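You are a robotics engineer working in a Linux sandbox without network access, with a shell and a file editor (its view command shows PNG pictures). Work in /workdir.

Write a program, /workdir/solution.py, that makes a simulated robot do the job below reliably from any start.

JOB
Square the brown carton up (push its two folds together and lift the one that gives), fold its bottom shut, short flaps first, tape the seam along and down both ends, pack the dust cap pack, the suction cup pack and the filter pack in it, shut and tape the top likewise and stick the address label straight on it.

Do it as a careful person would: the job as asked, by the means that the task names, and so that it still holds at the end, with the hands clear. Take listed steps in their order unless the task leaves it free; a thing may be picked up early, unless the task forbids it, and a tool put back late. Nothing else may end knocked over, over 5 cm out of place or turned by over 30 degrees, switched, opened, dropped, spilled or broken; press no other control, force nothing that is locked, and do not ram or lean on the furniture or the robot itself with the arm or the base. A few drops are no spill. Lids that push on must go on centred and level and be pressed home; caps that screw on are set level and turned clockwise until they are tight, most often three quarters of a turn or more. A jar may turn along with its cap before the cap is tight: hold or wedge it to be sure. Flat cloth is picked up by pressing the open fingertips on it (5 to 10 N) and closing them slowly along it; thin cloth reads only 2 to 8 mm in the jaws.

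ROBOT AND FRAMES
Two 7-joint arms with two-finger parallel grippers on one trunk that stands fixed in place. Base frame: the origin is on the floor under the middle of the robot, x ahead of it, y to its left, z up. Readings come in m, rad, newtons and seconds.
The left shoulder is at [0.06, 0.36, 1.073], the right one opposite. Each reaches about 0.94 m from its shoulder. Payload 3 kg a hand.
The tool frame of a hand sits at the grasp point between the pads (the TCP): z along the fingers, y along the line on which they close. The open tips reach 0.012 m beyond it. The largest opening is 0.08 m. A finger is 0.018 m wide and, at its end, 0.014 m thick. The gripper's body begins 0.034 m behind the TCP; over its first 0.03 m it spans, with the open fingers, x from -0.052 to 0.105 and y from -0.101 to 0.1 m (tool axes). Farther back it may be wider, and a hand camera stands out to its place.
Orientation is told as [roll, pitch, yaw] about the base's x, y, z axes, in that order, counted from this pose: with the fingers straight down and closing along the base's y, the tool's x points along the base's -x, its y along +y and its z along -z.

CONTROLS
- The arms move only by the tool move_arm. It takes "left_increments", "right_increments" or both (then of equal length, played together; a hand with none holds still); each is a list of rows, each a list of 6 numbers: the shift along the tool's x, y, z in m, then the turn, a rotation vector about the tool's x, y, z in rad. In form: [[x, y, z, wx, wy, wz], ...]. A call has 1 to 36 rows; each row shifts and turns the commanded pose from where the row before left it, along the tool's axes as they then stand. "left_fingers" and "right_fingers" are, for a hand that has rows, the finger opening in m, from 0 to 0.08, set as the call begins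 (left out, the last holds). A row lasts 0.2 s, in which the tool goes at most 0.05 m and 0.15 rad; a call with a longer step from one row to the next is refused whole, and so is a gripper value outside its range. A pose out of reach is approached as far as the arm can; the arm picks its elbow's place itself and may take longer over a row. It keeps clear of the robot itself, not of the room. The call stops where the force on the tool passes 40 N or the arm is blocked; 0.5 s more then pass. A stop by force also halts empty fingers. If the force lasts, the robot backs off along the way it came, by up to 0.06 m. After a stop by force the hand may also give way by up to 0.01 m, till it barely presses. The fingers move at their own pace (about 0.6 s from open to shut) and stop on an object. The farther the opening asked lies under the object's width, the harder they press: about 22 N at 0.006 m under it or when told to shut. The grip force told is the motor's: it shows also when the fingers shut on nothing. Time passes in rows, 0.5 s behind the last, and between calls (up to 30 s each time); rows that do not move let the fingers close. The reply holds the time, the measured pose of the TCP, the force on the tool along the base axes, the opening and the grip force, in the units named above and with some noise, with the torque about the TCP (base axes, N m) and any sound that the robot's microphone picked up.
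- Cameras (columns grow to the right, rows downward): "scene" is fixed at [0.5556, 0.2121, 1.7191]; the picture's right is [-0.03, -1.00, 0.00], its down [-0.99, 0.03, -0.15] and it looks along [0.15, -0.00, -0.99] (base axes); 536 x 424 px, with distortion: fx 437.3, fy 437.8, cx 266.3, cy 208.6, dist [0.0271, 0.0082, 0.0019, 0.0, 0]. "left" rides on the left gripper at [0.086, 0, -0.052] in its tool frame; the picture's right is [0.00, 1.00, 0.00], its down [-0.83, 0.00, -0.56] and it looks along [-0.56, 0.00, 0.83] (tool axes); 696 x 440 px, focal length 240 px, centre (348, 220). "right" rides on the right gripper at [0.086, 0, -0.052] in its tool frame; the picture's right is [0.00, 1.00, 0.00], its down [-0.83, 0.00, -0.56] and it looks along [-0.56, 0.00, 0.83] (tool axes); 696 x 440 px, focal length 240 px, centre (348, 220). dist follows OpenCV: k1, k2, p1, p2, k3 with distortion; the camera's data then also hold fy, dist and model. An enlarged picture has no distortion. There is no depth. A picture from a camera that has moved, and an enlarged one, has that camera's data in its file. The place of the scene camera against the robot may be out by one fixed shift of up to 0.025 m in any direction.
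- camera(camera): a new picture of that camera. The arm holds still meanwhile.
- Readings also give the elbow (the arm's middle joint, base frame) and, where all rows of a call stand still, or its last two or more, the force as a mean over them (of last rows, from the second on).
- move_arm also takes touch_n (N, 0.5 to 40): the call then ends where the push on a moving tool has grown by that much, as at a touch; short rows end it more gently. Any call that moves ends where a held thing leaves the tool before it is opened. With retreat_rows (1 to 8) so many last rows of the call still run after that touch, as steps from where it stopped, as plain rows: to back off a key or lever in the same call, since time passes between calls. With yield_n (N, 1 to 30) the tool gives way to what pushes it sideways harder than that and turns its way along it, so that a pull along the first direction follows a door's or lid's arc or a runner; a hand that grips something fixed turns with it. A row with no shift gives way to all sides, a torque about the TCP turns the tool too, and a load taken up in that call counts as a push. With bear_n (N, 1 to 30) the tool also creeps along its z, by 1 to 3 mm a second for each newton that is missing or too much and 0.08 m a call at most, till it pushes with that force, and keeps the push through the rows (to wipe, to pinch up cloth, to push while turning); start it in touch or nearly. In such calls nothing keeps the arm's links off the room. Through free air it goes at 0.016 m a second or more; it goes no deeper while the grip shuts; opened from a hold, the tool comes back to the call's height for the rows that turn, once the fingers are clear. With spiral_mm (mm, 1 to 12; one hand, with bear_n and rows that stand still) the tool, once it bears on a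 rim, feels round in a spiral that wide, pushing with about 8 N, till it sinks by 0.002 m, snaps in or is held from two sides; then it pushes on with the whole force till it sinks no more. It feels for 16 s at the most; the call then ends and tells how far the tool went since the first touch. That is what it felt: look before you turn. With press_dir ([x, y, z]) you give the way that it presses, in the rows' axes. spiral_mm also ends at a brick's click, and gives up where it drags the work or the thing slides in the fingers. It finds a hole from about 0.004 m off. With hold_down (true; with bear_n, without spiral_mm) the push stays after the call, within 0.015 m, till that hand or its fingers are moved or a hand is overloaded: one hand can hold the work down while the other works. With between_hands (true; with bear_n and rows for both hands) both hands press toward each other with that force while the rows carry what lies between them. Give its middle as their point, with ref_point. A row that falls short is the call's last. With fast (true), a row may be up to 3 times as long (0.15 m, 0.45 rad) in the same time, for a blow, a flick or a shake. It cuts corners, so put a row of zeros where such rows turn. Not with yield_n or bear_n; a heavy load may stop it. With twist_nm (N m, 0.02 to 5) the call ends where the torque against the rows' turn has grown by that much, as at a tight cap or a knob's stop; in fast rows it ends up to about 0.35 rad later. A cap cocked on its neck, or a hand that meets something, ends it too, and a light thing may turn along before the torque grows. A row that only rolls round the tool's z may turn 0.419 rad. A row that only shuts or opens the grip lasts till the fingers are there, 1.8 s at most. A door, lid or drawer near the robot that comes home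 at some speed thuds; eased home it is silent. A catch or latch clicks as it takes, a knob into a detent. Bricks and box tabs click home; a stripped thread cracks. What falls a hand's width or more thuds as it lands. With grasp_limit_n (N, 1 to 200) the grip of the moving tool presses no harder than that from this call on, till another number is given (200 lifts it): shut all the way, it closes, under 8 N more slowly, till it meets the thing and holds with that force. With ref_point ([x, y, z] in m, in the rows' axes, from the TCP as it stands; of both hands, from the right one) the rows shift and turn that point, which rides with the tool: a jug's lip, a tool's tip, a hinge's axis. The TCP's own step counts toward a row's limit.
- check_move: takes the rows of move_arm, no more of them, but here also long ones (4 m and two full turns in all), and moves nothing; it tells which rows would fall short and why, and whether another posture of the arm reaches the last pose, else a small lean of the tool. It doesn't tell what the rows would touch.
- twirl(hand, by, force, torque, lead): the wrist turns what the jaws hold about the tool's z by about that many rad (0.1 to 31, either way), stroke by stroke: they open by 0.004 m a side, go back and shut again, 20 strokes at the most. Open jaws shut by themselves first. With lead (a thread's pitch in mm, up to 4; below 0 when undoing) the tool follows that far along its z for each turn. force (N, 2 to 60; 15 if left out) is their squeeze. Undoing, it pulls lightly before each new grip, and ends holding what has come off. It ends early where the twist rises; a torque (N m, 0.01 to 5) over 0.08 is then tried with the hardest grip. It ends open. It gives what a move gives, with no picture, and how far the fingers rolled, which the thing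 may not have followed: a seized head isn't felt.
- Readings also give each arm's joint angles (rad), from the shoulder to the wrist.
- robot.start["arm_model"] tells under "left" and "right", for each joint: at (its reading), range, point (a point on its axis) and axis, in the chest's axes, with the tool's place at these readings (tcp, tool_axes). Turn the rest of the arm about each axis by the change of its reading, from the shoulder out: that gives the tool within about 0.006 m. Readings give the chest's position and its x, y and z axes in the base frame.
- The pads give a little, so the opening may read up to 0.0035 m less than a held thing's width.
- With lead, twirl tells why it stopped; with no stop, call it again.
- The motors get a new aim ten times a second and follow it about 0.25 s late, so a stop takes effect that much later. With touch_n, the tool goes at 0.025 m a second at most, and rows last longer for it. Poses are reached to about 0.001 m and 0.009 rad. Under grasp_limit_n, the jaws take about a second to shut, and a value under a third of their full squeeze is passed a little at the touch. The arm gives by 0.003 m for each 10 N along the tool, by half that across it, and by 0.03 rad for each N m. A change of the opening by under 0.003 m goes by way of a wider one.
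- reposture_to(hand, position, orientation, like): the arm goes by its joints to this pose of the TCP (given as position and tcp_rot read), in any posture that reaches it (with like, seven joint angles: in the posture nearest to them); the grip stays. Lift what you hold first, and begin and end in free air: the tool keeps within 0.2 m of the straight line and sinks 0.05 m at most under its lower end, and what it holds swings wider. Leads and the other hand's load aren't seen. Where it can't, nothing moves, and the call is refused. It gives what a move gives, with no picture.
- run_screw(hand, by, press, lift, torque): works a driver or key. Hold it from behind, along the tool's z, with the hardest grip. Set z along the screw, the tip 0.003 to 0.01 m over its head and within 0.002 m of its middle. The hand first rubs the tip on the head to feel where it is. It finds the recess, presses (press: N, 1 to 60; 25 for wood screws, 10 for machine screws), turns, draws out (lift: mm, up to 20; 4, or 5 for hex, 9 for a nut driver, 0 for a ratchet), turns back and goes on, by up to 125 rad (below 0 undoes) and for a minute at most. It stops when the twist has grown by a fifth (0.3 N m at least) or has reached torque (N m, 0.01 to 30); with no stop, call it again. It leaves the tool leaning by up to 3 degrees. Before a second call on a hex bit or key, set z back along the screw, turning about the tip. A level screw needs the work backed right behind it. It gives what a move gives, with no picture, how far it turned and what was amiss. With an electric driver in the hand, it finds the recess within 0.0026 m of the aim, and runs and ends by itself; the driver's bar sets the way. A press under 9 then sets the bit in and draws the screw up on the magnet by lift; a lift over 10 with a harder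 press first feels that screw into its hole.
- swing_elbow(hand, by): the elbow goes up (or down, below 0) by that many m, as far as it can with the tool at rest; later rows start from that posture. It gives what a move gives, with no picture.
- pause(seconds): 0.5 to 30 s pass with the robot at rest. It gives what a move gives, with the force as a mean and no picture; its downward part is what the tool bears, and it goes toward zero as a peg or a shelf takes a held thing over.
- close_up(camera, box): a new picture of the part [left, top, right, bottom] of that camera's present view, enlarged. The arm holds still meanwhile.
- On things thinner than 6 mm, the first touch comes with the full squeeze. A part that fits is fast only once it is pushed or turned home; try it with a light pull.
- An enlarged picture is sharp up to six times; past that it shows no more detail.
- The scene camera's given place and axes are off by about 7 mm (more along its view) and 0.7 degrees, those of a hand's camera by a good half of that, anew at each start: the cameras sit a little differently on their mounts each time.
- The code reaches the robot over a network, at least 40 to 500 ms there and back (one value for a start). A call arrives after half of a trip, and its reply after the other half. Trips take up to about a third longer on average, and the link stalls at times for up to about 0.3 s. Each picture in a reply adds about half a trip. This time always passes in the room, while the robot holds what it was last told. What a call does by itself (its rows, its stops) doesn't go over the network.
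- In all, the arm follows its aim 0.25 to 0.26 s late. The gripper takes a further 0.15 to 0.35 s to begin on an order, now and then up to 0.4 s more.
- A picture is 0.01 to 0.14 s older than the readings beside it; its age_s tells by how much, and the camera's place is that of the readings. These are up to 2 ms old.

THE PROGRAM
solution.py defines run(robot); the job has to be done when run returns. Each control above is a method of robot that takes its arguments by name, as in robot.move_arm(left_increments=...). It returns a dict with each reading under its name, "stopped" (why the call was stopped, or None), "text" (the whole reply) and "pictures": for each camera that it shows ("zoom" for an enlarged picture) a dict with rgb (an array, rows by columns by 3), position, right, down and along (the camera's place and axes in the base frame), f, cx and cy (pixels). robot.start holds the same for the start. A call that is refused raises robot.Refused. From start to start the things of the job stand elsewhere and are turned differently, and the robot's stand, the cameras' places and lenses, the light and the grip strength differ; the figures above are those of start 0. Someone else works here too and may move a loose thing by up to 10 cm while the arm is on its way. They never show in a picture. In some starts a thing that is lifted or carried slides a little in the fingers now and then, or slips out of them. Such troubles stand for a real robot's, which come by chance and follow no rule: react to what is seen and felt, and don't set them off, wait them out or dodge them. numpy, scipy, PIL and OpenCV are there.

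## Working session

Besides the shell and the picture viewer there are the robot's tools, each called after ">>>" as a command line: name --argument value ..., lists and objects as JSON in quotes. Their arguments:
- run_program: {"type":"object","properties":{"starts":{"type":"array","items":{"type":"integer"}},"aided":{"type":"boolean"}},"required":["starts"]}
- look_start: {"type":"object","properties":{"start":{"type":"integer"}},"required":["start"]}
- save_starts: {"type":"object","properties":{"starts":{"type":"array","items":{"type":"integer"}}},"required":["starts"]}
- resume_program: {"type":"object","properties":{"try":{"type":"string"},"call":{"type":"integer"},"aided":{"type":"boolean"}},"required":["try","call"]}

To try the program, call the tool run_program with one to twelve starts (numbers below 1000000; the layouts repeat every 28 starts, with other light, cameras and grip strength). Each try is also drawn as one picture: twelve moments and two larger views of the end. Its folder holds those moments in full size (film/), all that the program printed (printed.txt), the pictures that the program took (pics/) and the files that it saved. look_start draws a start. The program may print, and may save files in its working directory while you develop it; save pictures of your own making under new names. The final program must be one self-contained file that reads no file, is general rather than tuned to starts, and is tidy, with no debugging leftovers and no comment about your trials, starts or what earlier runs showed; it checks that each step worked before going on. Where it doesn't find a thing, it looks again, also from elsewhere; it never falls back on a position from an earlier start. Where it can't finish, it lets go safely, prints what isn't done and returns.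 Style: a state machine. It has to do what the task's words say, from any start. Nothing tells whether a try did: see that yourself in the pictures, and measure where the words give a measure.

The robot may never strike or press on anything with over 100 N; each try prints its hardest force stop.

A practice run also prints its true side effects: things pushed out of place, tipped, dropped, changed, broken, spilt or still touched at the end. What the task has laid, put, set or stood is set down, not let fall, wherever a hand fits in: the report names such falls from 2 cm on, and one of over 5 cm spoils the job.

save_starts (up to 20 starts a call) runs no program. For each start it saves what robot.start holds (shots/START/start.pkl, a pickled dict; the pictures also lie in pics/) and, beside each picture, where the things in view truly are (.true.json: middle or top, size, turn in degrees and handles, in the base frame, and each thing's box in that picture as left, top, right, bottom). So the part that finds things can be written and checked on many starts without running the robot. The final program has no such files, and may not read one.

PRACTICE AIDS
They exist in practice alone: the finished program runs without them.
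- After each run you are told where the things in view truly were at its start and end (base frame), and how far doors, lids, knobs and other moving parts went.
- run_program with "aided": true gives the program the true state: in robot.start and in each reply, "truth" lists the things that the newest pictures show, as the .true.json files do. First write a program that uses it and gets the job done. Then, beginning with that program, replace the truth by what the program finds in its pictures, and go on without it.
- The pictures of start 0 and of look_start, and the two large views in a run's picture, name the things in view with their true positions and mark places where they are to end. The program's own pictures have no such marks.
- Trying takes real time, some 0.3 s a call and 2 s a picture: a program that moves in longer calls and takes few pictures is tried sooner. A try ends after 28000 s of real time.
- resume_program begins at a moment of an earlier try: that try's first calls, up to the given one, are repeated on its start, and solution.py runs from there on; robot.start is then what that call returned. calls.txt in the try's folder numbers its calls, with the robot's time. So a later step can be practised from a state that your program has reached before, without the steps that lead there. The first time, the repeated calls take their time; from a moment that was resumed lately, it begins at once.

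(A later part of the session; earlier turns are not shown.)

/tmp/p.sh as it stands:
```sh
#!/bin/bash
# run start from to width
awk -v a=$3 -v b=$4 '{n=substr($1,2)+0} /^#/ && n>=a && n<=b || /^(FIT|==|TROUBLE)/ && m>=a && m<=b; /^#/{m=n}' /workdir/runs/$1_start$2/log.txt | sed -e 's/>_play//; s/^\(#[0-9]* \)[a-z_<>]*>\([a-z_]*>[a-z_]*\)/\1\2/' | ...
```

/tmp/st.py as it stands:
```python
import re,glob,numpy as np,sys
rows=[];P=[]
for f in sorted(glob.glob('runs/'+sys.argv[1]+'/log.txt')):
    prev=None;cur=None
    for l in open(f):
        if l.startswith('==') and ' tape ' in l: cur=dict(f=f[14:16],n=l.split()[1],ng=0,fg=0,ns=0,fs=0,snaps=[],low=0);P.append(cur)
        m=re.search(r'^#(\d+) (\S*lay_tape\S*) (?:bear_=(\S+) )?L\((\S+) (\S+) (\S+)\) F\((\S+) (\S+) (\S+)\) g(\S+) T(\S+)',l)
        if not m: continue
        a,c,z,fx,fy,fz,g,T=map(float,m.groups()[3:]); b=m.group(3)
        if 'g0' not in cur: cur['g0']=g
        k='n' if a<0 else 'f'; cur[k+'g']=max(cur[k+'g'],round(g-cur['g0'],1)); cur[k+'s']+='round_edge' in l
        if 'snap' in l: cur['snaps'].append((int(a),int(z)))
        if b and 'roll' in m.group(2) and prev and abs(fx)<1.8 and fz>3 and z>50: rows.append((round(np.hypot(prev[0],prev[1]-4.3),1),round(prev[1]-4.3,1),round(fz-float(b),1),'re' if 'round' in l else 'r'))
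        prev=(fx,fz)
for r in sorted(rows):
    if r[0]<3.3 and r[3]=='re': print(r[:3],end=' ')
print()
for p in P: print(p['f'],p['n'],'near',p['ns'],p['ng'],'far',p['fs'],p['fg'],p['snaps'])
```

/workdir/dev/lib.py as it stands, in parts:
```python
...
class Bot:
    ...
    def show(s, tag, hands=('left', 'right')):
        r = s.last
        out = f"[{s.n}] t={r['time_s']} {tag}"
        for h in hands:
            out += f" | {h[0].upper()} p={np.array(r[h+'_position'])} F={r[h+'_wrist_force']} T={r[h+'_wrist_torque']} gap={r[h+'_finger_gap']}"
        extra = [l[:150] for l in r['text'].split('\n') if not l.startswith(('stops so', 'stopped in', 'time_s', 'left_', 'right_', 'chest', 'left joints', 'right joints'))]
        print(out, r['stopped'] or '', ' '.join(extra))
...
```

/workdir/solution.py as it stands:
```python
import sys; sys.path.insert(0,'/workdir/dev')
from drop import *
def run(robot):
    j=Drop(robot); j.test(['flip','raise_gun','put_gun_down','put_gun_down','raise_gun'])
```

```bash
cd /workdir; for s in 0 2 3 5 13 16 20 48; do echo "--- $s"; grep -h "swing_gun\|STOP" runs/089_start$s/log.txt | grep "^#" | grep -v "grip_gun " | sed 's/ R(.*) g[0-9.]*//; s/{.*//; s/right_fallen_gun>//; s/recover>//; s/stopped in//' | cut -c1-170; done; /tmp/p.sh 089 48 196 208 200 | sed 's/ R(.*) g[0-9.]*//'
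```

```text
--- 0
#259 swing_gun>grip_gun>grip L(197 334 -89) F(0.3 0.0 -0.1) g22.0
#260 swing_gun L(198 331 202) F(0.4 -0.4 -3.5) g22.0
#261 swing_gun L(396 272 201) F(-1.1 0.3 -4.6) g22.0
#262 swing_gun L(411 270 202) F(0.4 -0.5 -4.7) g22.0
#263 swing_gun L(156 304 -73) F(-0.2 -0.2 0.6) g0.1 STOP  row 28 (left hand): the held thing left the tool; the comma 
#264 swing_gun touch=6 L(156 304 -77) F(-0.7 -0.3 0.4) g0.1
#265 swing_gun>grip L(156 304 -78) F(0.1 -0.0 0.3) g41.8
#266 swing_gun L(156 304 -27) F(0.8 0.3 0.5) g41.8
--- 2
#232 swing_gun>grip_gun>grip L(257 420 -90) F(0.1 0.3 0.0) g21.9
#233 swing_gun L(256 419 202) F(-0.3 0.7 -5.4) g21.9
#234 swing_gun L(403 286 202) F(0.5 -0.9 -3.8) g21.9
#235 swing_gun L(150 313 -36) F(0.1 0.5 -1.4) g8.8 STOP  row 27 (left hand): the held thing left the tool; the comma 
#236 swing_gun touch=6 L(149 313 -95) F(0.2 0.5 0.2) g0.0
#237 swing_gun>grip L(150 314 -95) F(-0.1 0.1 -0.1) g42.3
#238 swing_gun L(150 313 -45) F(-1.6 -0.1 0.4) g42.3
--- 3
#240 swing_gun>grip_gun>grip L(210 388 -91) F(0.6 -0.0 0.0) g22.1
#241 swing_gun L(208 384 202) F(0.2 -0.5 -5.4) g22.1
#242 swing_gun L(378 285 201) F(1.0 -0.1 -3.9) g22.1
#243 swing_gun L(410 283 201) F(1.3 0.0 -3.8) g22.1
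#244 swing_gun L(149 309 -75) F(-0.3 1.2 -0.7) g23.6
#245 swing_gun touch=6 L(149 308 -96) F(0.8 0.5 -1.3) g22.7
#246 swing_gun>grip L(149 307 -96) F(0.4 -0.0 -0.5) g41.5
#247 swing_gun L(148 309 -48) F(0.3 0.3 -0.8) g41.5
#262 swing_gun>grip_gun>grip L(154 308 -92) F(0.0 0.1 0.2) g22.0
#263 swing_gun L(156 308 204) F(-0.1 0.6 -4.2) g22.0 
#264 swing_gun L(306 252 200) F(0.3 0.7 -4.6) g21.8
#265 swing_gun L(402 241 201) F(0.6 -0.4 -3.5) g21.6
#266 swing_gun L(240 265 121) F(0.2 -1.4 -0.3) g18.1 STOP  row 14 (left hand): the held thing left the tool; the comma
#267 swing_gun touch=6 L(242 265 -23) F(0.5 0.3 -0.3) g0.0
#268 swing_gun>grip L(242 266 -23) F(0.1 -0.2 0.0) g42.5
#269 swing_gun L(243 267 24) F(-1.1 -0.0 0.3) g42.5
--- 5
#80 improve>move_pack>lift STOP  row 5 (right hand): the held thing left the tool; the comma
#297 swing_gun>grip_gun>grip L(242 485 -92) F(0.3 -0.1 0.0) g22.1
#298 swing_gun L(244 485 203) F(-0.1 0.5 -3.8) g22.1
#299 swing_gun L(405 285 203) F(0.6 -0.0 -4.4) g22.1
#300 swing_gun L(149 312 -78) F(-0.1 -0.4 -2.6) g22.1
#301 swing_gun touch=6 L(149 313 -94) F(-1.2 0.0 0.6) g22.1
#302 swing_gun>grip L(149 312 -95) F(-0.1 0.0 0.2) g41.9
#303 swing_gun L(149 313 -44) F(-0.4 0.3 -1.0) g41.9
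#318 swing_gun>grip_gun>grip L(152 312 -90) F(0.5 -0.0 0.1) g22.0
#319 swing_gun L(154 312 202) F(0.3 -1.2 -4.5) g22.0
#320 swing_gun L(306 258 201) F(-0.3 0.3 -3.8) g22.0
#321 swing_gun L(400 248 200) F(-0.7 0.3 -4.1) g22.0
#322 swing_gun L(231 267 114) F(-0.5 0.4 -0.3) g15.3 STOP  row 15 (left hand): the held thing left the tool; the comma 
#323 swing_gun touch=6 L(233 267 -41) F(-0.6 0.4 0.6) g0.0
#324 swing_gun>grip L(232 267 -41) F(-0.4 0.0 0.3) g41.8
#325 swing_gun L(232 267 8) F(0.8 -0.2 -0.1) g41.8
--- 13
#230 swing_gun>grip_gun>grip L(201 341 -92) F(0.3 0.0 0.1) g22.0
#231 swing_gun L(202 342 201) F(-0.5 0.3 -3.8) g22.0 
#232 swing_gun L(423 268 204) F(-0.2 -0.6 -3.4) g22.0 
#233 swing_gun L(439 265 205) F(0.4 -0.4 -3.8) g22.0 
#234 swing_gun L(209 295 53) F(-0.8 0.2 4.2) g47.2 STOP  row 22 (left hand): the force on the tool passed its limit  
#235 swing_gun touch=6 L(209 295 56) F(-1.4 -1.0 5.8) g44.0
#236 swing_gun>grip L(210 296 56) F(0.1 -0.3 1.0) g42.0
#237 swing_gun L(209 295 101) F(0.3 -0.3 -0.4) g42.0 
--- 16
#227 swing_gun>grip_gun>grip L(304 421 -92) F(0.1 0.0 0.5) g22.0
#228 swing_gun L(304 423 202) F(0.1 0.1 -5.2) g22.0
#229 swing_gun L(442 255 201) F(-0.3 0.1 -3.7) g22.0
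#230 swing_gun L(188 307 -77) F(-0.4 0.1 -0.7) g22.0
#231 swing_gun touch=6 L(187 306 -95) F(-0.7 0.5 0.4) g22.0
#232 swing_gun>grip L(187 306 -96) F(0.1 0.2 0.2) g42.2
#233 swing_gun L(187 307 -48) F(0.5 -0.6 0.0) g42.2
#248 swing_gun>grip_gun>grip L(186 305 -90) F(0.3 -0.1 0.2) g22.0
#249 swing_gun L(192 307 202) F(0.6 0.8 -3.8) g22.0
#250 swing_gun L(338 236 202) F(0.8 0.3 -4.6) g22.0
#251 swing_gun L(431 221 197) F(0.4 0.4 -3.9) g22.0
#252 swing_gun L(284 244 132) F(0.3 -0.2 0.7) g10.9 STOP  row 13 (left hand): the held thing left the tool; the comma
#253 swing_gun touch=6 L(284 245 -44) F(-0.1 0.2 0.3) g0.1
#254 swing_gun touch=6 L(283 245 -93) F(-0.9 0.8 -0.4) g0.1
#255 swing_gun>grip L(283 245 -93) F(0.0 -0.1 -0.1) g42.1
#256 swing_gun L(282 246 -42) F(-0.9 -0.4 0.9) g42.1
--- 20
#250 swing_gun>grip_gun>grip L(198 362 -91) F(0.4 -0.0 -0.0) g21.9
#251 swing_gun L(202 360 204) F(0.2 0.5 -4.2) g21.9
#252 swing_gun L(412 270 201) F(-0.2 -0.9 -2.6) g21.9
#253 swing_gun L(429 267 203) F(-0.2 -0.3 -3.4) g21.9
#254 swing_gun L(198 300 41) F(0.2 2.7 1.8) g47.1 STOP  row 23 (left hand): the force on the tool passed its limit  
#255 swing_gun touch=6 L(198 299 44) F(-3.1 -0.2 7.6) g44.8
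#256 swing_gun>grip L(197 299 45) F(-0.8 -0.2 2.4) g43.6
#257 swing_gun L(198 299 69) F(-0.7 0.6 2.0) g41.6 STOP  row 2 (left hand): the held thing left the tool; the comman
--- 48
#207 return_gun>put_gun_down L(374 339 173) F(-0.4 -1.2 4.4) g0.0 T0.02 STOP  row 17 (left hand): the held thing left the tool; the comma heard: thud, thud
#196 round_edge>roll bear_=7.14 L(118 5 57) F(-0.1 0.1 8.5) g23.0 T0.76
#197 round_edge>roll bear_=7.05 L(122 4 55) F(0.6 0.2 9.0) g22.9 T0.76
#198 round_edge>roll bear_=6.86 L(127 5 44) F(0.1 0.0 0.5) g22.0 T-0.26
#199 round_edge>roll bear_=5.75 L(118 5 31) F(4.7 -0.2 0.9) g23.4 T-0.80 heard: rip
#200 lay_tape>roll bear_=4 L(118 4 5) F(4.6 0.3 1.2) g23.7 T-0.75 heard: rip
#201 cut>roll bear_=4 L(117 6 8) F(2.1 0.1 0.4) g24.1 T-0.57
#202 cut>roll bear_=4 L(113 5 6) F(2.3 -0.1 0.7) g24.1 T-0.52 heard: snap
#203 lay_tape>leave L(135 5 6) F(-0.5 0.1 0.5) g24.2 T-0.22
#204 lay_tape>leave L(220 245 133) F(1.2 0.3 -0.4) g21.8 T-0.08
#205 tape>lay_tape L(220 245 132) F(0.0 0.0 0.3) g21.8 T-0.09
#206 tape>lay_tape L(220 245 133) F(0.8 0.5 0.0) g21.8 T-0.08
== #206 return_gun t=512 real=776
#207 return_gun>put_gun_down L(374 339 173) F(-0.4 -1.2 4.4) g0.0 T0.02 STOP stopped in row 17 (left hand): the held thing left the tool; the comma heard: thud, thud
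TROUBLE #207 return_gun stopped in row 17 (left hand): the held thing left the tool; the commanded pose is now the measured one
```

View /workdir/runs/089_start3/film.png

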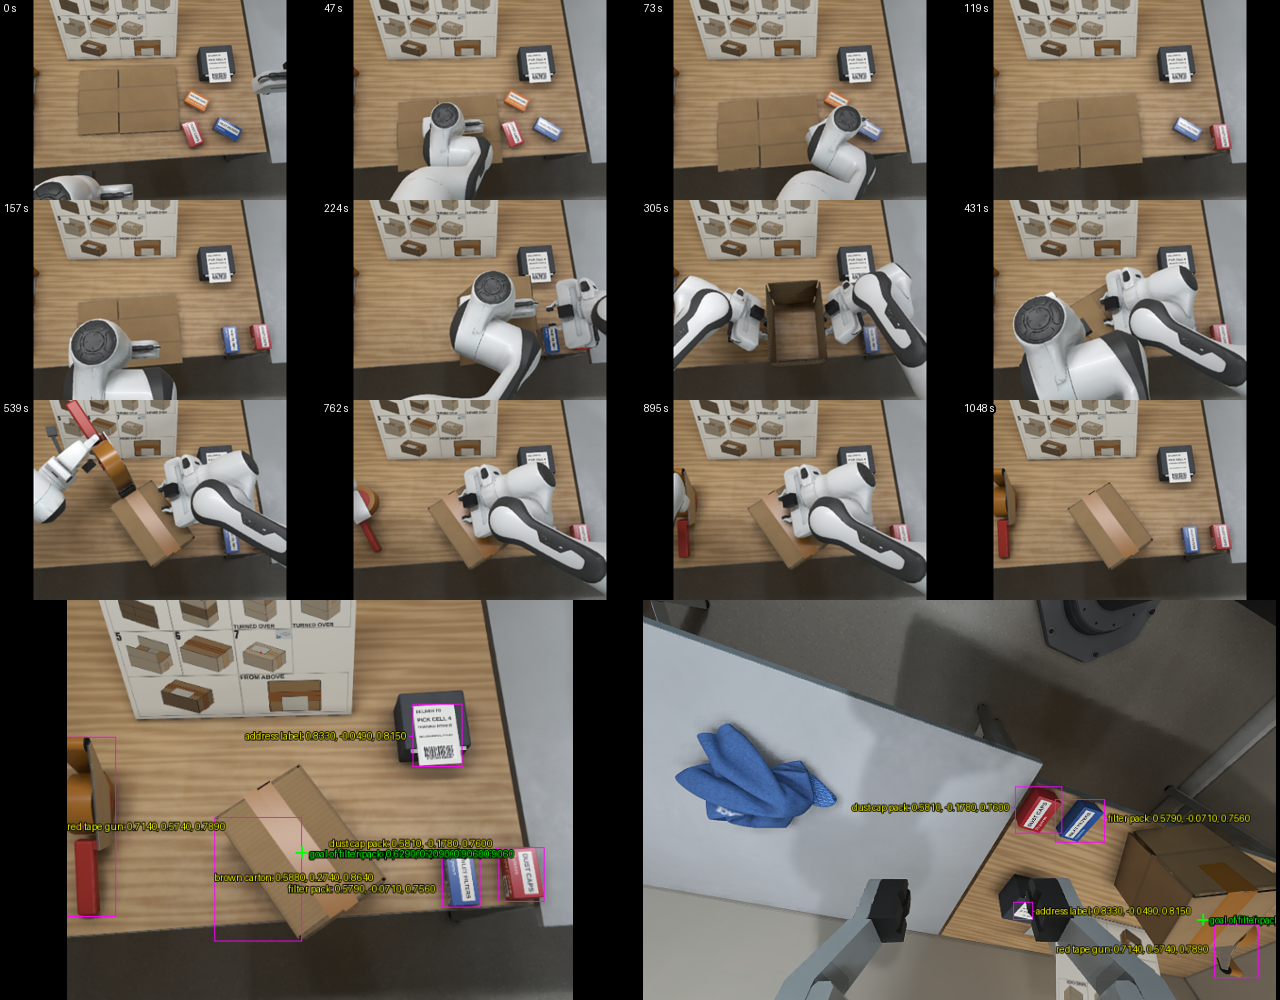

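```bash
cd /workdir; for d in runs/08[479]_start*; do echo -n "${d#runs/} "; grep -h "FIT.*handle_in" $d/log.txt | sed 's/.*true//' | tr -s ' ' | tr '\n' '|' | cut -c1-170; echo; done; grep -h "^20[3-7]\|^ *20[3-7]" runs/089_start48/calls.txt | cut -c1-200; awk '{n=substr($1,2)+0} n>=203 && n<=207' runs/089_start48/joints.txt | cut -c1-120
```

```text
084_start0  [-3.3 -1.7 -0.5] -12.0| [ 0.5 -1.3 0. ] -11.0| [-0.2 -1.5 -0.8] -10.8| [-2.3 -2.3 -0.3] -11.3|

084_start30  [-1.6 -2.1 0. ] -12.1| [-1.1 -2.1 0.8] -11.9| [ 0.6 -1.6 -1. ] -12.1| [ 2.6 -1.9 -0.4] -12.4|

084_start35  [-1.7 -1.5 -0.9] -11.7| [-1.3 -1.4 -0.2] -11.8| [-1.5 -1.6 1.6] 3.9| [-1.3 -1.5 0.7] 4.6| [-2.8 -1.1 -0.4] -10.7| [ 2.1 -1.6 0.3] -9.3|

084_start37  [-0.9 -1.6 -2. ] -11.9| [ 1. -2.7 -0.4] -12.1| [-0.2 -1.5 -0.7] -11.9| [ 1.2 -2. 0.4] -12.3|

084_start40  [-4.9 -1.8 -0.1] -11.3| [-2.7 -1.7 -0.2] -12.1| [-4. -1.4 1. ] -11.7| [-2. -1.6 1.9] -11.3|

084_start46  [-1.8 -1.9 1.4] -10.9| [ 1.6 -1.6 2.1] -10.5| [-2.7 -0.8 -1.4] -9.2| [-1.6 -1.8 1.7] 20.0|

084_start5 
084_start8  [-0.8 -0.7 -1.8] -11.5| [-0. -1.4 -1.7] -12.1| [-2.2 -0.9 3.5] -10.7| [-2.1 -1.4 3.2] -10.1|

087_start31  [-0.1 -1.1 2.7] -13.2| [-0.6 -1.7 2.7] -12.2| [ 0.5 -2.3 -0.3] -11.8| [ 3.8 -1.9 0.2] -11.7|

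087_start34  [-1.7 -1.5 -0.5] -12.2| [ 2.5 -1.5 0.3] -12.1| [-0.5 -1.3 -1. ] -12.4| [ 0.9 -1.6 -0.1] -12.1|

087_start38  [-1. -2. -0.7] -12.0| [-0.1 -2.2 0.8] -12.1| [ 0.4 -0.8 -0.2] -12.2| [ 0.2 -2.2 -0.2] -11.7|

087_start39  [-1.9 -1.5 -2.7] -11.5| [-1.4 -1.8 -2.2] -11.8| [-3.5 -2. -1.4] -11.9| [-2.9 -1.8 -1.1] -12.2|

087_start41  [-0.1 -1.3 0.3] -11.7| [ 3.9 -2.2 0.2] -12.2| [ 1. -1.5 0.4] -12.5| [ 2.8 -2.1 1.3] -12.0|

087_start42  [ 0.9 -2. 2.9] -12.7| [ 1.4 -2.2 2.8] -12.8| [ 1.6 -1.8 1. ] -12.3| [ 2.7 -1.5 1.5] -12.0|

087_start43  [-1.7 -2.2 0.7] -12.3| [-26.5 -95.1 215.4] -16.1| [-19.1 -36.4 -2.2] -15.0| [-19.4 -36.5 -1.4] -14.8| [-19.1 -36.9 0.8] -15.3| [-18.2 -37. 1. ] -15.0| [-19.2 -36.2 -0.1]

087_start44  [-0.5 -1.1 0.2] -11.9| [-1.9 -1.5 0.9] -12.4| [-1. -2.6 0.5] -12.4| [ 2. -2.3 2.2] -11.3|

087_start45  [-0.7 -1.2 -0.7] -12.1| [-1. -1.5 0.5] -12.0| [-0.2 -1.2 -0.4] -11.9| [ 0.6 -1.1 0. ] -9.0|

087_start47  [ 1.3 -2. -0.4] -11.7| [ 2.1 -0.7 -0.8] -11.9| [ 1.7 -2.1 2.9] -12.4| [ 2. -0.6 3.1] -11.8|

087_start48  [-4. -1.9 0. ] -11.8| [-3.8 -1.9 0.4] -10.3| [-2.4 -1.4 -1.2] -5.6| [ 2.1 -1.9 -1.7] -5.9| [-1.8 -1.3 3.2] -6.1| [ 0. -1.5 2.6] -4.4|

087_start5  [-1.6 -1.2 -0.6] -11.6| [-1.2 -1.5 0.2] -11.4| [-0.1 -2.1 0.4] -11.8| [-0.6 -0.5 0.3] -11.9|

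089_start0  [-0.8 -1.4 -0.6] -11.5| [ 1.1 -1.8 -0.1] -11.9|

089_start13  [-1.4 -1.2 -2.7] -12.4| [-2.4 -1.5 -2.9] -11.9|

089_start16  [ 0.2 -1.7 -2.5] -11.8| [ 4.4 -1.3 -1.7] -12.3| [-1.5 -1.8 -0.7] -11.4| [-3.2 -1.9 14.8] -10.4| [-2.6 -1.5 4. ] -13.3|

089_start2  [-0.1 -1.8 -0.4] -11.5| [ 2. -2.3 -0.5] -12.0|

089_start20  [-0.4 -1.9 -0.1] -11.8| [ 2. -1.9 0.3] -12.2|

089_start3  [ 0.8 -2.2 -0.8] -12.2| [ 1.8 -1.9 -0.1] -12.0|

089_start48  [-3.7 -1.8 0.5] -12.0|

089_start5  [-1.5 -1. 0.5] -11.9| [-0.5 -1.6 0.9] -11.9|

203 504.2 s move_arm
204 508.9 s move_arm
205 510.4 s move_arm
206 512.0 s move_arm
207 515.9 s move_arm
#203 tape>lay_tape>leave l -0.48 0.74 0.38 1.63 1.87 1.13 1.5 1.25 r 0.34 0.94 0.38 1.22 0.66 0.75 -1.59 1.2
#204 tape>lay_tape>leave l -0.82 0.26 0.22 1.97 1.66 1.69 0.92 1.35 r 0.34 0.94 0.38 1.22 0.66 0.75 -1.59 1.2
#205 tape>lay_tape l -0.82 0.26 0.22 1.97 1.66 1.69 0.92 1.35 r 0.34 0.92 0.38 1.23 0.66 0.75 -1.57 1.2
#206 tape>lay_tape l -0.82 0.27 0.22 1.97 1.66 1.69 0.92 1.35 r 0.15 0.48 0.44 1.64 0.75 0.84 -1.62 1.32
#207 return_gun>put_gun_down l -0.68 0.29 0.14 1.78 1.0 1.34 0.32 1.35 r 0.15 0.48 0.44 1.64 0.75 0.84 -1.62 1.32
```

```bash
cd /workdir; /tmp/p.sh 089 48 163 196 150 | sed 's/ R(.*) g[0-9.]*//'; python3 /tmp/st.py '089*' | tail -8; for s in 0 2 3 5 13 16 20 48; do grep -h "tape>lay_tape " runs/089_start$s/joints.txt | head -1 | cut -d' ' -f3-11; done; echo; for s in 31 34 38 5 48; do grep -h "tape>lay_tape " runs/087_start$s/joints.txt | head -1 | cut -d' ' -f3-11; done
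```

```text
#163 track>look_at camera
FIT #163 carton_in  1 [0.624 0.204] 32.0 [0.3] cpu 0.8 guess [ 3. 12.  1.] shut 0.174 skew 2.8 err [-2.5  4.5  0.5]
#164 look>travel L(259 303 137) F(-0.8 0.5 0.8) g80.2
#165 look>reposture reposture_to
#166 track>look camera
FIT #166 gun_in  1 [0.72  0.616] -2.1 [0.65] cpu 0.4 guess [1. 1. 1.] up False tilt 0 err [-2.9  1.2 -0.1]
#167 fetch_gun>grip_gun L(259 304 -46) F(0.3 -0.2 0.8) g42.1
#168 fetch_gun>grip_gun touch=8 L(259 304 -90) F(-0.3 -0.5 0.2) g42.1
#169 grip_gun>grip L(258 304 -90) F(0.2 0.2 0.4) g21.9
#170 fetch_gun>raise_gun L(378 162 -64) F(-0.4 -0.0 -0.4) g21.9 T0.28
#171 fetch_gun>raise_gun L(340 293 203) F(0.6 0.6 0.4) g21.9 T0.16
#172 fetch_gun>raise_gun L(221 241 111) F(-0.6 0.4 0.1) g21.9 T-0.02
#173 fetch_gun>gun_hold camera L(221 241 111) F(-0.6 0.4 0.1) g21.9 T-0.02
FIT #173 handle_in [-3.1 -0.   1.7] -11.1  true [-3.7 -1.8  0.5] -12.0
== #173 tape t=421 real=606
#174 tape>lay_tape L(-149 3 6) F(-0.1 -0.0 -0.2) g21.9 T0.10 {bbf=90 fbf=90 ftf=7 lbf=90 lw=87 rbf=90}
#175 tape>lay_tape L(-131 5 6) F(-0.8 0.5 -0.4) g21.9 T0.11
#176 lay_tape>roll bear_=4.8 L(-129 5 5) F(-4.2 0.2 0.5) g21.9 T0.57 heard: rip
#177 lay_tape>roll bear_=4.8 L(-127 5 47) F(-4.6 -0.3 -0.2) g22.2 T0.58 heard: rip
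#178 round_edge>roll bear_=4.8 L(-126 4 52) F(-4.9 0.4 0.9) g22.2 T0.62 {bbf=90 fbf=90 ftf=7 lbf=90 lw=88 rbf=90}
#179 round_edge>roll bear_=5.38 L(-124 5 57) F(-4.9 0.6 3.0) g22.2 T0.30 heard: rip
#180 round_edge>roll bear_=5.95 L(-121 5 59) F(-5.7 0.5 3.8) g22.1 T0.42
#181 round_edge>roll bear_=6.01 L(-120 5 60) F(-5.8 0.0 1.7) g22.1 T0.63
#182 round_edge>roll bear_=5.53 L(-113 7 65) F(-0.8 0.2 1.0) g22.0 T0.03
#183 round_edge>roll bear_=6.25 L(-102 4 64) F(0.2 0.1 4.9) g22.0 T-0.51
#184 lay_tape>roll bear_=2.47 L(-99 6 55) F(-0.2 -0.1 7.7) g24.6 T-0.43 heard: rip
#185 lay_tape>move_right_hand_aside
#186 lay_tape>move_right_hand_aside
#187 lay_tape>move_right_hand_aside
#188 lay_tape>move_right_hand_aside bear_=14
#189 lay_tape>roll bear_=3.12 L(-30 4 62) F(-0.6 -0.3 8.0) g24.2 T-0.20 heard: rip, rip, rip, rip
#190 lay_tape>roll bear_=7.5 L(38 4 63) F(-0.2 -0.3 10.1) g21.9 T0.43 heard: rip, rip
#191 lay_tape>roll bear_=7.5 L(74 6 62) F(-1.6 -0.7 9.2) g21.9 T0.62 heard: rip, rip
#192 lay_tape>roll bear_=7.5 L(105 6 61) F(-0.8 0.2 7.5) g22.4 T0.71 heard: rip, rip
#193 round_edge>roll bear_=7.5 L(108 4 60) F(-0.4 0.2 8.2) g22.3 T0.81
#194 round_edge>roll bear_=7.14 L(111 6 59) F(0.1 -0.0 8.3) g22.7 T0.75
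#195 round_edge>roll bear_=6.99 L(115 5 58) F(-0.4 -0.3 8.8) g22.6 T0.77
#196 round_edge>roll bear_=7.14 L(118 5 57) F(-0.1 0.1 8.5) g23.0 T0.76
0/ #181 near 6 3.1 far 8 0.4 [(124, 5)]
13 #152 near 5 0.8 far 9 1.5 [(120, 6)]
16 #151 near 5 2.9 far 7 0.2 [(120, 5)]
2/ #151 near 6 1.6 far 11 0 [(125, 5)]
20 #172 near 6 2.1 far 8 0.3 [(123, 5)]
3/ #162 near 5 0.4 far 9 0.1 [(127, 4)]
48 #173 near 6 2.7 far 7 2.3 [(113, 6)]
5/ #219 near 5 0.4 far 9 0.2 [(127, 5)]
l -0.68 -0.0 1.15 2.91 2.48 1.55 -0.59 1.39
l -0.64 0.0 1.1 2.91 2.46 1.54 -0.6 1.39
l -0.61 -0.03 1.08 2.92 2.47 1.56 -0.57 1.39
l -1.31 -0.37 1.92 2.76 2.7 1.67 -0.31 1.36
l -0.42 0.01 0.98 2.92 2.58 1.54 -0.63 1.39
l -0.52 0.02 1.09 2.88 2.62 1.5 -0.63 1.39
l -0.5 -0.02 1.06 2.92 2.58 1.53 -0.61 1.39
l -0.48 -0.07 0.99 2.95 2.53 1.56 -0.55 1.39

l 0.32 -0.03 0.22 2.94 2.53 1.55 -0.6 1.39
l 0.04 -0.02 0.49 2.93 2.53 1.55 -0.6 1.39
l 0.44 0.01 0.13 2.9 2.6 1.52 -0.62 1.39
l -0.06 0.14 0.55 2.72 2.45 1.45 -0.61 1.38
l 0.34 -0.04 0.16 2.94 2.51 1.53 -0.58 1.39
```

```bash
cd /workdir; ls; ls src dev runs | head -150; cat dev/build.sh; wc -l src/*.py
```

```text
dev
last.sh
pics
runs
shots
solution.py
src
start0
view
dev:
__pycache__
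a_.py
alldry.sh
build.sh
cal.pkl
cl.py
devmode.sh
dm.py
drop.py
dry.py
dv.py
ed.py
k1.py
k2.py
k3.py
k4.py
k5.py
kin.py
lay.py
lays.py
lib.py
long1.py
long2.py
mont.py
s1.py
scan1.py
short1.py
sq1.py
sq2.py
sq3.py
src_080
src_083
src_085
src_087
stand1.py
t1.py
t2.py
tape1.py
tape2.py
tape3.py
tp.py

runs:
003_start2
004_start2
005_start2
006_start13
007_start26
008_start10
009_start10
010_start10
011_start10
012_start10
013_start13
014_start13
015_start13
016_start10
017_start10
018_start10
019_start10
020_start10
021_start10
022_start10
023_start10
024_start10
025_start10
026_start10
027_start10
028_start10
029_start10
030_start10
031_start10
032_start10
033_start10
034_start10
035_start10
036_start10
037_start10
038_start10
039_start10
040_start10
042_start10
043_start10
044_start10
045_start10
046_start10
047_start10
048_start10
049_start10
050_start10
051_start10
052_start10
053_start10
054_start10
055_start10
056_start10
057_start10
058_start10
059_start10
060_start10
061_start10
062_start10
063_start10
064_start10
065_start0
065_start1
065_start3
065_start5
065_start6
065_start7
066_start10
067_start10
068_start10
069_start10
070_start10
071_start0
072_start0
073_start0
074_start0
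075_start0
076_start0
077_start0
077_start10
077_start18
077_start23
077_start3
077_start5
077_start6
077_start8
078_start10
079_start0
079_start5
080_start0
080_start23
080_start3
080_start5
080_start6
080_start8
081_start3
082_start3
083_start0
083_start29
083_start30
083_start32
083_start35
083_start37
083_start5
083_start8
084_start0
#!/bin/bash
cat /workdir/src/[a-y]*.py > /workdir/solution.py; python3 -m py_compile /workdir/solution.py && wc -l /workdir/solution.py
  324 src/a0_core.py
   69 src/b1_things.py
  142 src/b2_edges.py
  173 src/b3_find.py
  131 src/b4_sight.py
  295 src/c0_moves.py
  235 src/c1_tools.py
  227 src/d0_packs.py
  331 src/e0_job.py
 1927 total
```

```bash
cd /workdir; cat src/a0_core.py src/b1_things.py
```

```text
import copy
import math
import re
from collections import Counter, namedtuple
from itertools import zip_longest

import cv2
import numpy as np
from scipy.stats import theilslopes
from scipy.spatial.transform import Rotation

X, Y, Z = np.eye(3)
HANDS = ('left', 'right')
SIDE = {'left': 1, 'right': -1}
SHOULDER = {'left': np.array([0.06, 0.36, 1.073]), 'right': np.array([0.06, -0.36, 1.073])}
FINGERS_DOWN = np.diag([-1.0, 1.0, -1.0])
TABLE, ABOVE_ALL = 0.74, 1.06
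REST = {'left': (0.52, 0.56, 1.1), 'right': (0.45, -0.4, 1.1)}
AT_EASE = {'left': (-0.4, -0.16, 0.0, 2.17, 0.0, 1.12, -0.76), 'right': (-0.1, -0.5, 0.0, 2.5, 0.0, 1.15, -0.45)}


# ---------------------------------------------------------------- geometry

def vec(*values):
    return np.array(values, float)


def unit(v):
    return np.asarray(v, float) / np.linalg.norm(v)


def sin(degrees):
    return math.sin(math.radians(degrees))


def cos(degrees):
    return math.cos(math.radians(degrees))


def rot(axis, degrees):
    return cv2.Rodrigues(unit(axis) * math.radians(degrees))[0]


def heading(degrees):
    return vec(cos(degrees), sin(degrees), 0)


def bearing(v):
    return math.degrees(math.atan2(v[1], v[0]))


def wrap(angle, middle=0.0, period=360.0):
    return (angle - middle + period / 2) % period - period / 2 + middle


def level(p, z):
    return vec(p[0], p[1], z)


def down(yaw=0.0):
    return rot(Z, yaw) @ FINGERS_DOWN


def axes(z, x):
    """The tool's axes with its z along z and its x as near to x as can be."""
    z = unit(z)
    x = unit(x - z * np.dot(x, z))
    return np.column_stack([x, np.cross(z, x), z])


def placed(point, local, R):
    """The tool pose with axes R that brings the tool's point `local` to `point`."""
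    return point - R @ local, R


def tilt_and_yaw(hand, R):
    """Splits a tool orientation into a tilt and a yaw within the range of that hand's wrist."""
    axis = vec(R[1, 2], -R[0, 2], 0)
    size = np.linalg.norm(axis)
    tilt = axis / size * math.atan2(size, -R[2, 2]) if size > 1e-9 else np.zeros(3)
    upright = cv2.Rodrigues(-tilt)[0] @ R
    return np.r_[tilt, math.radians(wrap(bearing(-upright[:, 0]), -50 if hand == 'left' else 70))]


def from_tilt_and_yaw(w):
    return cv2.Rodrigues(w[:3])[0] @ down(math.degrees(w[3]))


RIM = np.array([(a, b, 0) for a in range(-2, 3) for b in range(-2, 3) if 2 in (abs(a), abs(b))]) / 4


class Block:
    """A box that stands on the table; its size is length (along its yaw), width and height."""

    def __init__(self, middle, yaw, size):
        self.middle, self.yaw, self.size = level(middle, TABLE + size[2] / 2), yaw, np.array(size, float)
        self.axes = rot(Z, yaw)
        self.along, self.across = self.axes.T[:2]

    def at(self, along=0.0, across=0.0, up=0.0):
        return self.middle + along * self.along + across * self.across + up * Z

    def outline(self):
        """Points round its foot."""
        return level(self.middle, TABLE) + (RIM * self.size) @ self.axes.T

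    def distance(self, points):
        """From the nearest of the points to the box; below zero inside."""
        beyond = ((points - self.middle) @ self.axes)
        beyond[:, :2] = abs(beyond[:, :2])
        beyond -= self.size / 2
        return float((np.linalg.norm(np.maximum(beyond, 0), axis=1) + np.minimum(beyond.max(axis=1), 0)).min())

    def gap_to(self, other):
        return min(self.distance(other.outline()), other.distance(self.outline()))


# ---------------------------------------------------------------- the arms

BODY = np.array([(side * x, y, z) for side in (-1, 1) for x, z in ((0.021, -0.034), (0.031, -0.075), (0.03, -0.108))
                 for y in np.linspace(-0.102, 0.102, 13)]
                + [(x, y, z) for y in (-0.018, 0, 0.018)
                   for x, z in ((-0.054, -0.045), (-0.054, -0.085), (0.076, -0.062), (0.095, -0.049), (0.11, -0.069))]
                + [(0.046 * cos(a), 0.046 * sin(a), z) for a in range(0, 360, 30) for z in (-0.11, -0.16)])


def hand_points(pose, opening):
    """Points on the outside of a hand at this pose."""
    fingers = [(x, side * (opening / 2 + y), z) for x in (-0.009, 0.009) for side in (-1, 1)
               for y, z in ((0, 0.012), (0.0145, 0.012), (0.016, -0.01), (0.026, -0.022))]
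    return pose[0] + np.vstack([BODY, fingers]) @ pose[1].T


def reach_left(hand, pose):
    """How much farther the arm could stretch at this pose; below zero also where the wrist cannot turn so far."""
    p, R = pose
    wrist = p - 0.2104 * R[:, 2] - SHOULDER[hand]
    depth = wrist @ R[:, 2]
    stretch = math.hypot(np.linalg.norm(wrist - depth * R[:, 2]) - 0.088, depth)
    yaw = math.degrees(tilt_and_yaw(hand, R)[3]) - bearing(wrist)
    return 0.715 - stretch if abs(yaw + 45 * SIDE[hand]) < 145 else -1.0


def within_reach(hand, p, R):
    """The pose, drawn toward the shoulder as far as the arm's length asks."""
    while -1 < reach_left(hand, (p, R)) < 0.012:
        p = p + 0.005 * unit(level(SHOULDER[hand] - p, 0))
    return p, R


def high(hand, p, R):
    return within_reach(hand, level(p, max(p[2], ABOVE_ALL)), R)


def at_rest(hand):
    return vec(*REST[hand]), down(-20 * SIDE[hand])


class Trouble(Exception):
    """A step did not go as planned."""


class OutOfReach(Trouble):
    """An arm could not follow its way."""


def require(condition, complaint):
    if not condition:
        raise Trouble(complaint)


class Arms:
    """Moves the hands through poses (position, axes) given in the base frame."""

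    def __init__(self, robot):
        self.robot = robot
        self.reply = robot.start
        self.heard = ''

    def call(self, name, **arguments):
        try:
            reply = getattr(self.robot, name)(**arguments)
        except self.robot.Refused as refusal:
            raise Trouble(f'{name} was refused: {refusal}')
        if 'left_position' in reply:
            self.reply = reply
        self.heard += ' '.join(re.findall(r'heard: (.*)', reply['text']))
        return reply

    def pose(self, hand):
        turn = Rotation.from_euler('xyz', self.reply[hand + '_tcp_rot']).as_matrix()
        return vec(*self.reply[hand + '_position']), turn @ FINGERS_DOWN

    def point(self, hand, local):
        p, R = self.pose(hand)
        return p + R @ local

    def force(self, hand):
        return vec(*self.reply.get(hand + '_mean force', self.reply[hand + '_wrist_force']))

    def gap(self, hand):
        return self.reply[hand + '_finger_gap']

    def joint_room(self, hand, joint):
        """By how many degrees that joint (1 is at the shoulder) can still turn down and up."""
        low, high = self.robot.start['arm_model'][hand]['range'][joint - 1]
        angle = self.reply[hand + '_joint angles'][joint - 1]
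        return math.degrees(angle - low), math.degrees(high - angle)

    def _stages(self, ways):
        """The poses of all hands, stage by stage; None in a pose keeps that part of the pose before."""
        stages = [{hand: self.pose(hand) for hand in ways}]
        for poses in zip_longest(*ways.values(), fillvalue=(None, None)):
            stages.append({hand: [old if new is None else new for old, new in zip(stages[-1][hand], pose)]
                           for hand, pose in zip(ways, poses)})
        return stages[1:]

    def _rows(self, stages, step, turn):
        """Rows of equal number for all hands, and for each row the stage that it leads to."""
        now = {hand: self.pose(hand) for hand in stages[0]}
        rows, leads_to = {hand: [] for hand in now}, []
        for i, stage in enumerate(stages):
            legs, count = {}, 1
            for hand, (p1, R1) in stage.items():
                p0, R0 = now[hand]
                w0, w1 = tilt_and_yaw(hand, R0), tilt_and_yaw(hand, R1)
                if np.trace(R0.T @ R1) > 1:
                    w1[3] = wrap(w1[3], w0[3], 2 * math.pi)
                swing = np.linalg.norm(w1[:3] - w0[:3])
                angle = math.hypot(swing, abs(w1[3] - w0[3]) + swing * min(1, np.linalg.norm(w0[:3] + w1[:3]) / 4))
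                count = max(count, math.ceil(np.linalg.norm(p1 - p0) / step - 0.05), math.ceil(angle / turn - 0.05))
                legs[hand] = p0, p1, w0, w1
            leads_to += [i] * count
            for hand, (p0, p1, w0, w1) in legs.items():
                for k in range(1, count + 1):
                    p, R = p0 + (p1 - p0) * k / count, from_tilt_and_yaw(w0 + (w1 - w0) * k / count)
                    before, turned = now[hand]
                    rows[hand].append([*(turned.T @ (p - before)), *Rotation.from_matrix(turned.T @ R).as_rotvec()])
                    now[hand] = p, R
        return rows, leads_to

    def _play(self, rows, fingers, press, options):
        """Plays the rows until they end or are stopped; returns the index of the row that fell short, if one did."""
        first = next(iter(rows))
        for i in range(0, len(rows[first]), 36):
            arguments = {hand + '_increments': r[i:i + 36] for hand, r in rows.items()}
            if fingers is not None and i == 0:
                arguments.update({hand + '_fingers': fingers[hand] if isinstance(fingers, dict) else fingers for hand in rows})
            if press is not None:
                arguments['press_dir'] = (self.pose(first)[1].T @ unit(press)).tolist()
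            reply = self.call('move_arm', **arguments, **options)
            short = re.search(r'out of reach.*?row (\d+)', reply['text'])
            if reply['stopped']:
                break
            if short:
                return i + int(short[1]) - 1
        return None

    def off(self, hand, pose):
        """How far the hand is from the pose; a turn counts by the arc of a point 0.15 m from its axis."""
        p, R = self.pose(hand)
        return max(np.linalg.norm(p - pose[0]), 0.15 * Rotation.from_matrix(R.T @ pose[1]).magnitude())

    def move(self, ways, fingers=None, step=0.04, turn=0.13, hold=0, press=None, slack=0.006, **options):
        """Plays the ways {hand: [pose, ...]} together; tells whether a touch ended them.

        `press` is the direction of bear_n in the base frame; `slack` is how far short of a pose the arm may stay."""
        stages = self._stages(ways)
        for _ in range(4):
            rows, leads_to = self._rows(stages, step, turn)
            short = self._play({hand: np.array(r + [[0.0] * 6] * hold).tolist() for hand, r in rows.items()}, fingers, press, options)
            stopped = self.reply['stopped']
            require(not stopped or 'touch_n' in options and 'as was asked' in stopped, stopped)
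            if short is None:
                return bool(stopped)
            stages = stages[leads_to[min(short, len(leads_to) - 1)]:]
            while all(self.off(hand, pose) < slack for hand, pose in stages[0].items()):
                if len(stages) == 1:
                    return False
                stages = stages[1:]
        raise OutOfReach('a pose was out of reach')

    def go(self, hand, *way, **options):
        return self.move({hand: list(way)}, **options)

    def shift(self, hand, by, **options):
        return self.go(hand, (self.pose(hand)[0] + by, None), **options)

    def shift_both(self, by, **options):
        return self.move({hand: [(self.pose(hand)[0] + by(hand), None)] for hand in HANDS}, **options)

    def travel(self, goals, **options):
        """Brings the hands {hand: pose} to their poses by way of a height that clears everything on the table.

        Arms that cannot get there from their posture are first set at ease."""
        def ways():
            return {hand: [high(hand, *self.pose(hand)), high(hand, *goal), within_reach(hand, *goal)] for hand, goal in goals.items()}

        try:
            self.move(ways(), slack=0.03, **options)
        except OutOfReach:
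            for hand in goals:
                self.ease(hand)
            self.move(ways(), slack=0.03, **options)

    def ease(self, hand):
        """Takes the hand up and to its place of rest by the joints, which ends with all of them far from their limits."""
        self.go(hand, high(hand, *self.pose(hand)), slack=1)
        self.reposture(hand, at_rest(hand), AT_EASE[hand])

    def withdraw(self, *hands):
        self.travel({hand: at_rest(hand) for hand in hands})

    def grip(self, hand, opening, rows=5, **options):
        self.go(hand, (None, None), fingers=opening, hold=rows - 1, **options)

    def reposture(self, hand, pose, like):
        """Goes to the pose by the joints, in the posture nearest to `like`; stays if there is no such way."""
        turn = Rotation.from_matrix(pose[1] @ FINGERS_DOWN).as_euler('xyz')
        try:
            reply = self.call('reposture_to', hand=hand, position=pose[0].tolist(), orientation=turn.tolist(), like=list(like))
        except Trouble:
            return
        require(not reply['stopped'], reply['stopped'])


# ---------------------------------------------------------------- the things

LONG, SHORT, FLAP, CARD = 0.2235, 0.153, 0.075, 0.004
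SHORT_CREASE, LONG_CREASE = 0.0445, 0.0485
FLAT = (0.37, 0.246, 0.011)
PACKS = {'dust cap pack': (0.085, 0.052, 0.04), 'suction cup pack': (0.08, 0.05, 0.036), 'filter pack': (0.09, 0.048, 0.032)}
GUN = (0.307, 0.125, 0.058)
LABEL, FEEDER = (0.114, 0.076, 0.075), (0.118, 0.12, 0.075)

# How the squared carton can stand: the size of its hull, and the middle of its walls (along from the hull's, above the table).
Stance = namedtuple('Stance', 'size offset height top')
TUBE = Stance((0.247, 0.157, 0.2275), 0.0, 0.1135, 'wall')
UPENDED = Stance((0.2275, 0.157, 0.247), 0.0, 0.1235, 'open')
UPENDED_SHUT = Stance((0.2275, 0.157, 0.174), 0.0, 0.1235, 'shut')
UPENDED_AJAR = Stance((0.2275, 0.157, 0.174), 0.0, 0.1235, 'ajar')
ON_END = Stance((0.174, 0.157, 0.2275), 0.0365, 0.1135, 'wall')
UPRIGHT = Stance((0.2275, 0.157, 0.174), 0.0, 0.0505, 'open')
UPRIGHT_WIDE = Stance((0.2275, 0.157, 0.174), 0.0, 0.0505, 'left flap out')
UPRIGHT_SHUT = Stance((0.2275, 0.157, 0.101), 0.0, 0.0505, 'shut')
UPRIGHT_AJAR = Stance((0.2275, 0.157, 0.101), 0.0, 0.0505, 'ajar')


class Carton(Block):
    """The squared carton; its middle is that of its walls, and its long walls run along its yaw.

    Its skew is how many degrees its corners are off square."""

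    def __init__(self, middle, yaw, stance, skew=0.0):
        super().__init__(middle, yaw, stance.size)
        self.stance, self.skew = stance, skew
        self.hull = Block(self.at(-stance.offset), yaw, stance.size)
        self.middle = level(middle, TABLE + stance.height)

    def as_in(self, stance):
        return Carton(self.middle, self.yaw, stance)


class Gun(Block):
    """The tape gun, lying on its side; upturned, it has its side plate on top."""

    def __init__(self, middle, yaw, upturned=False):
        super().__init__(middle, yaw, GUN)
        self.upturned = upturned

    def handle(self, along, up=0.0):
        return level(self.at(along, 0.019 if self.upturned else -0.019), TABLE + 0.033 + up)


Table = namedtuple('Table', 'near right left')
TABLE_LENGTH = 1.2


class Hold:
    """How far a held thing has slid and turned from where it was meant to lie in the tool frame."""

    def __init__(self, slide=(0.0, 0.0, 0.0), turn=0.0):
        self.slide, self.angle, self.turn = vec(*slide), turn, rot(Y, turn)

    def point(self, local):
        return self.slide + self.turn @ local

    def placed(self, point, local, R):
        return placed(point, self.point(local), R @ self.turn.T)


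def corners(block):
    return block.middle + np.array([(a, b, c) for a in (-1, 1) for b in (-1, 1) for c in (-1, 1)]) * block.size / 2 @ block.axes.T
```

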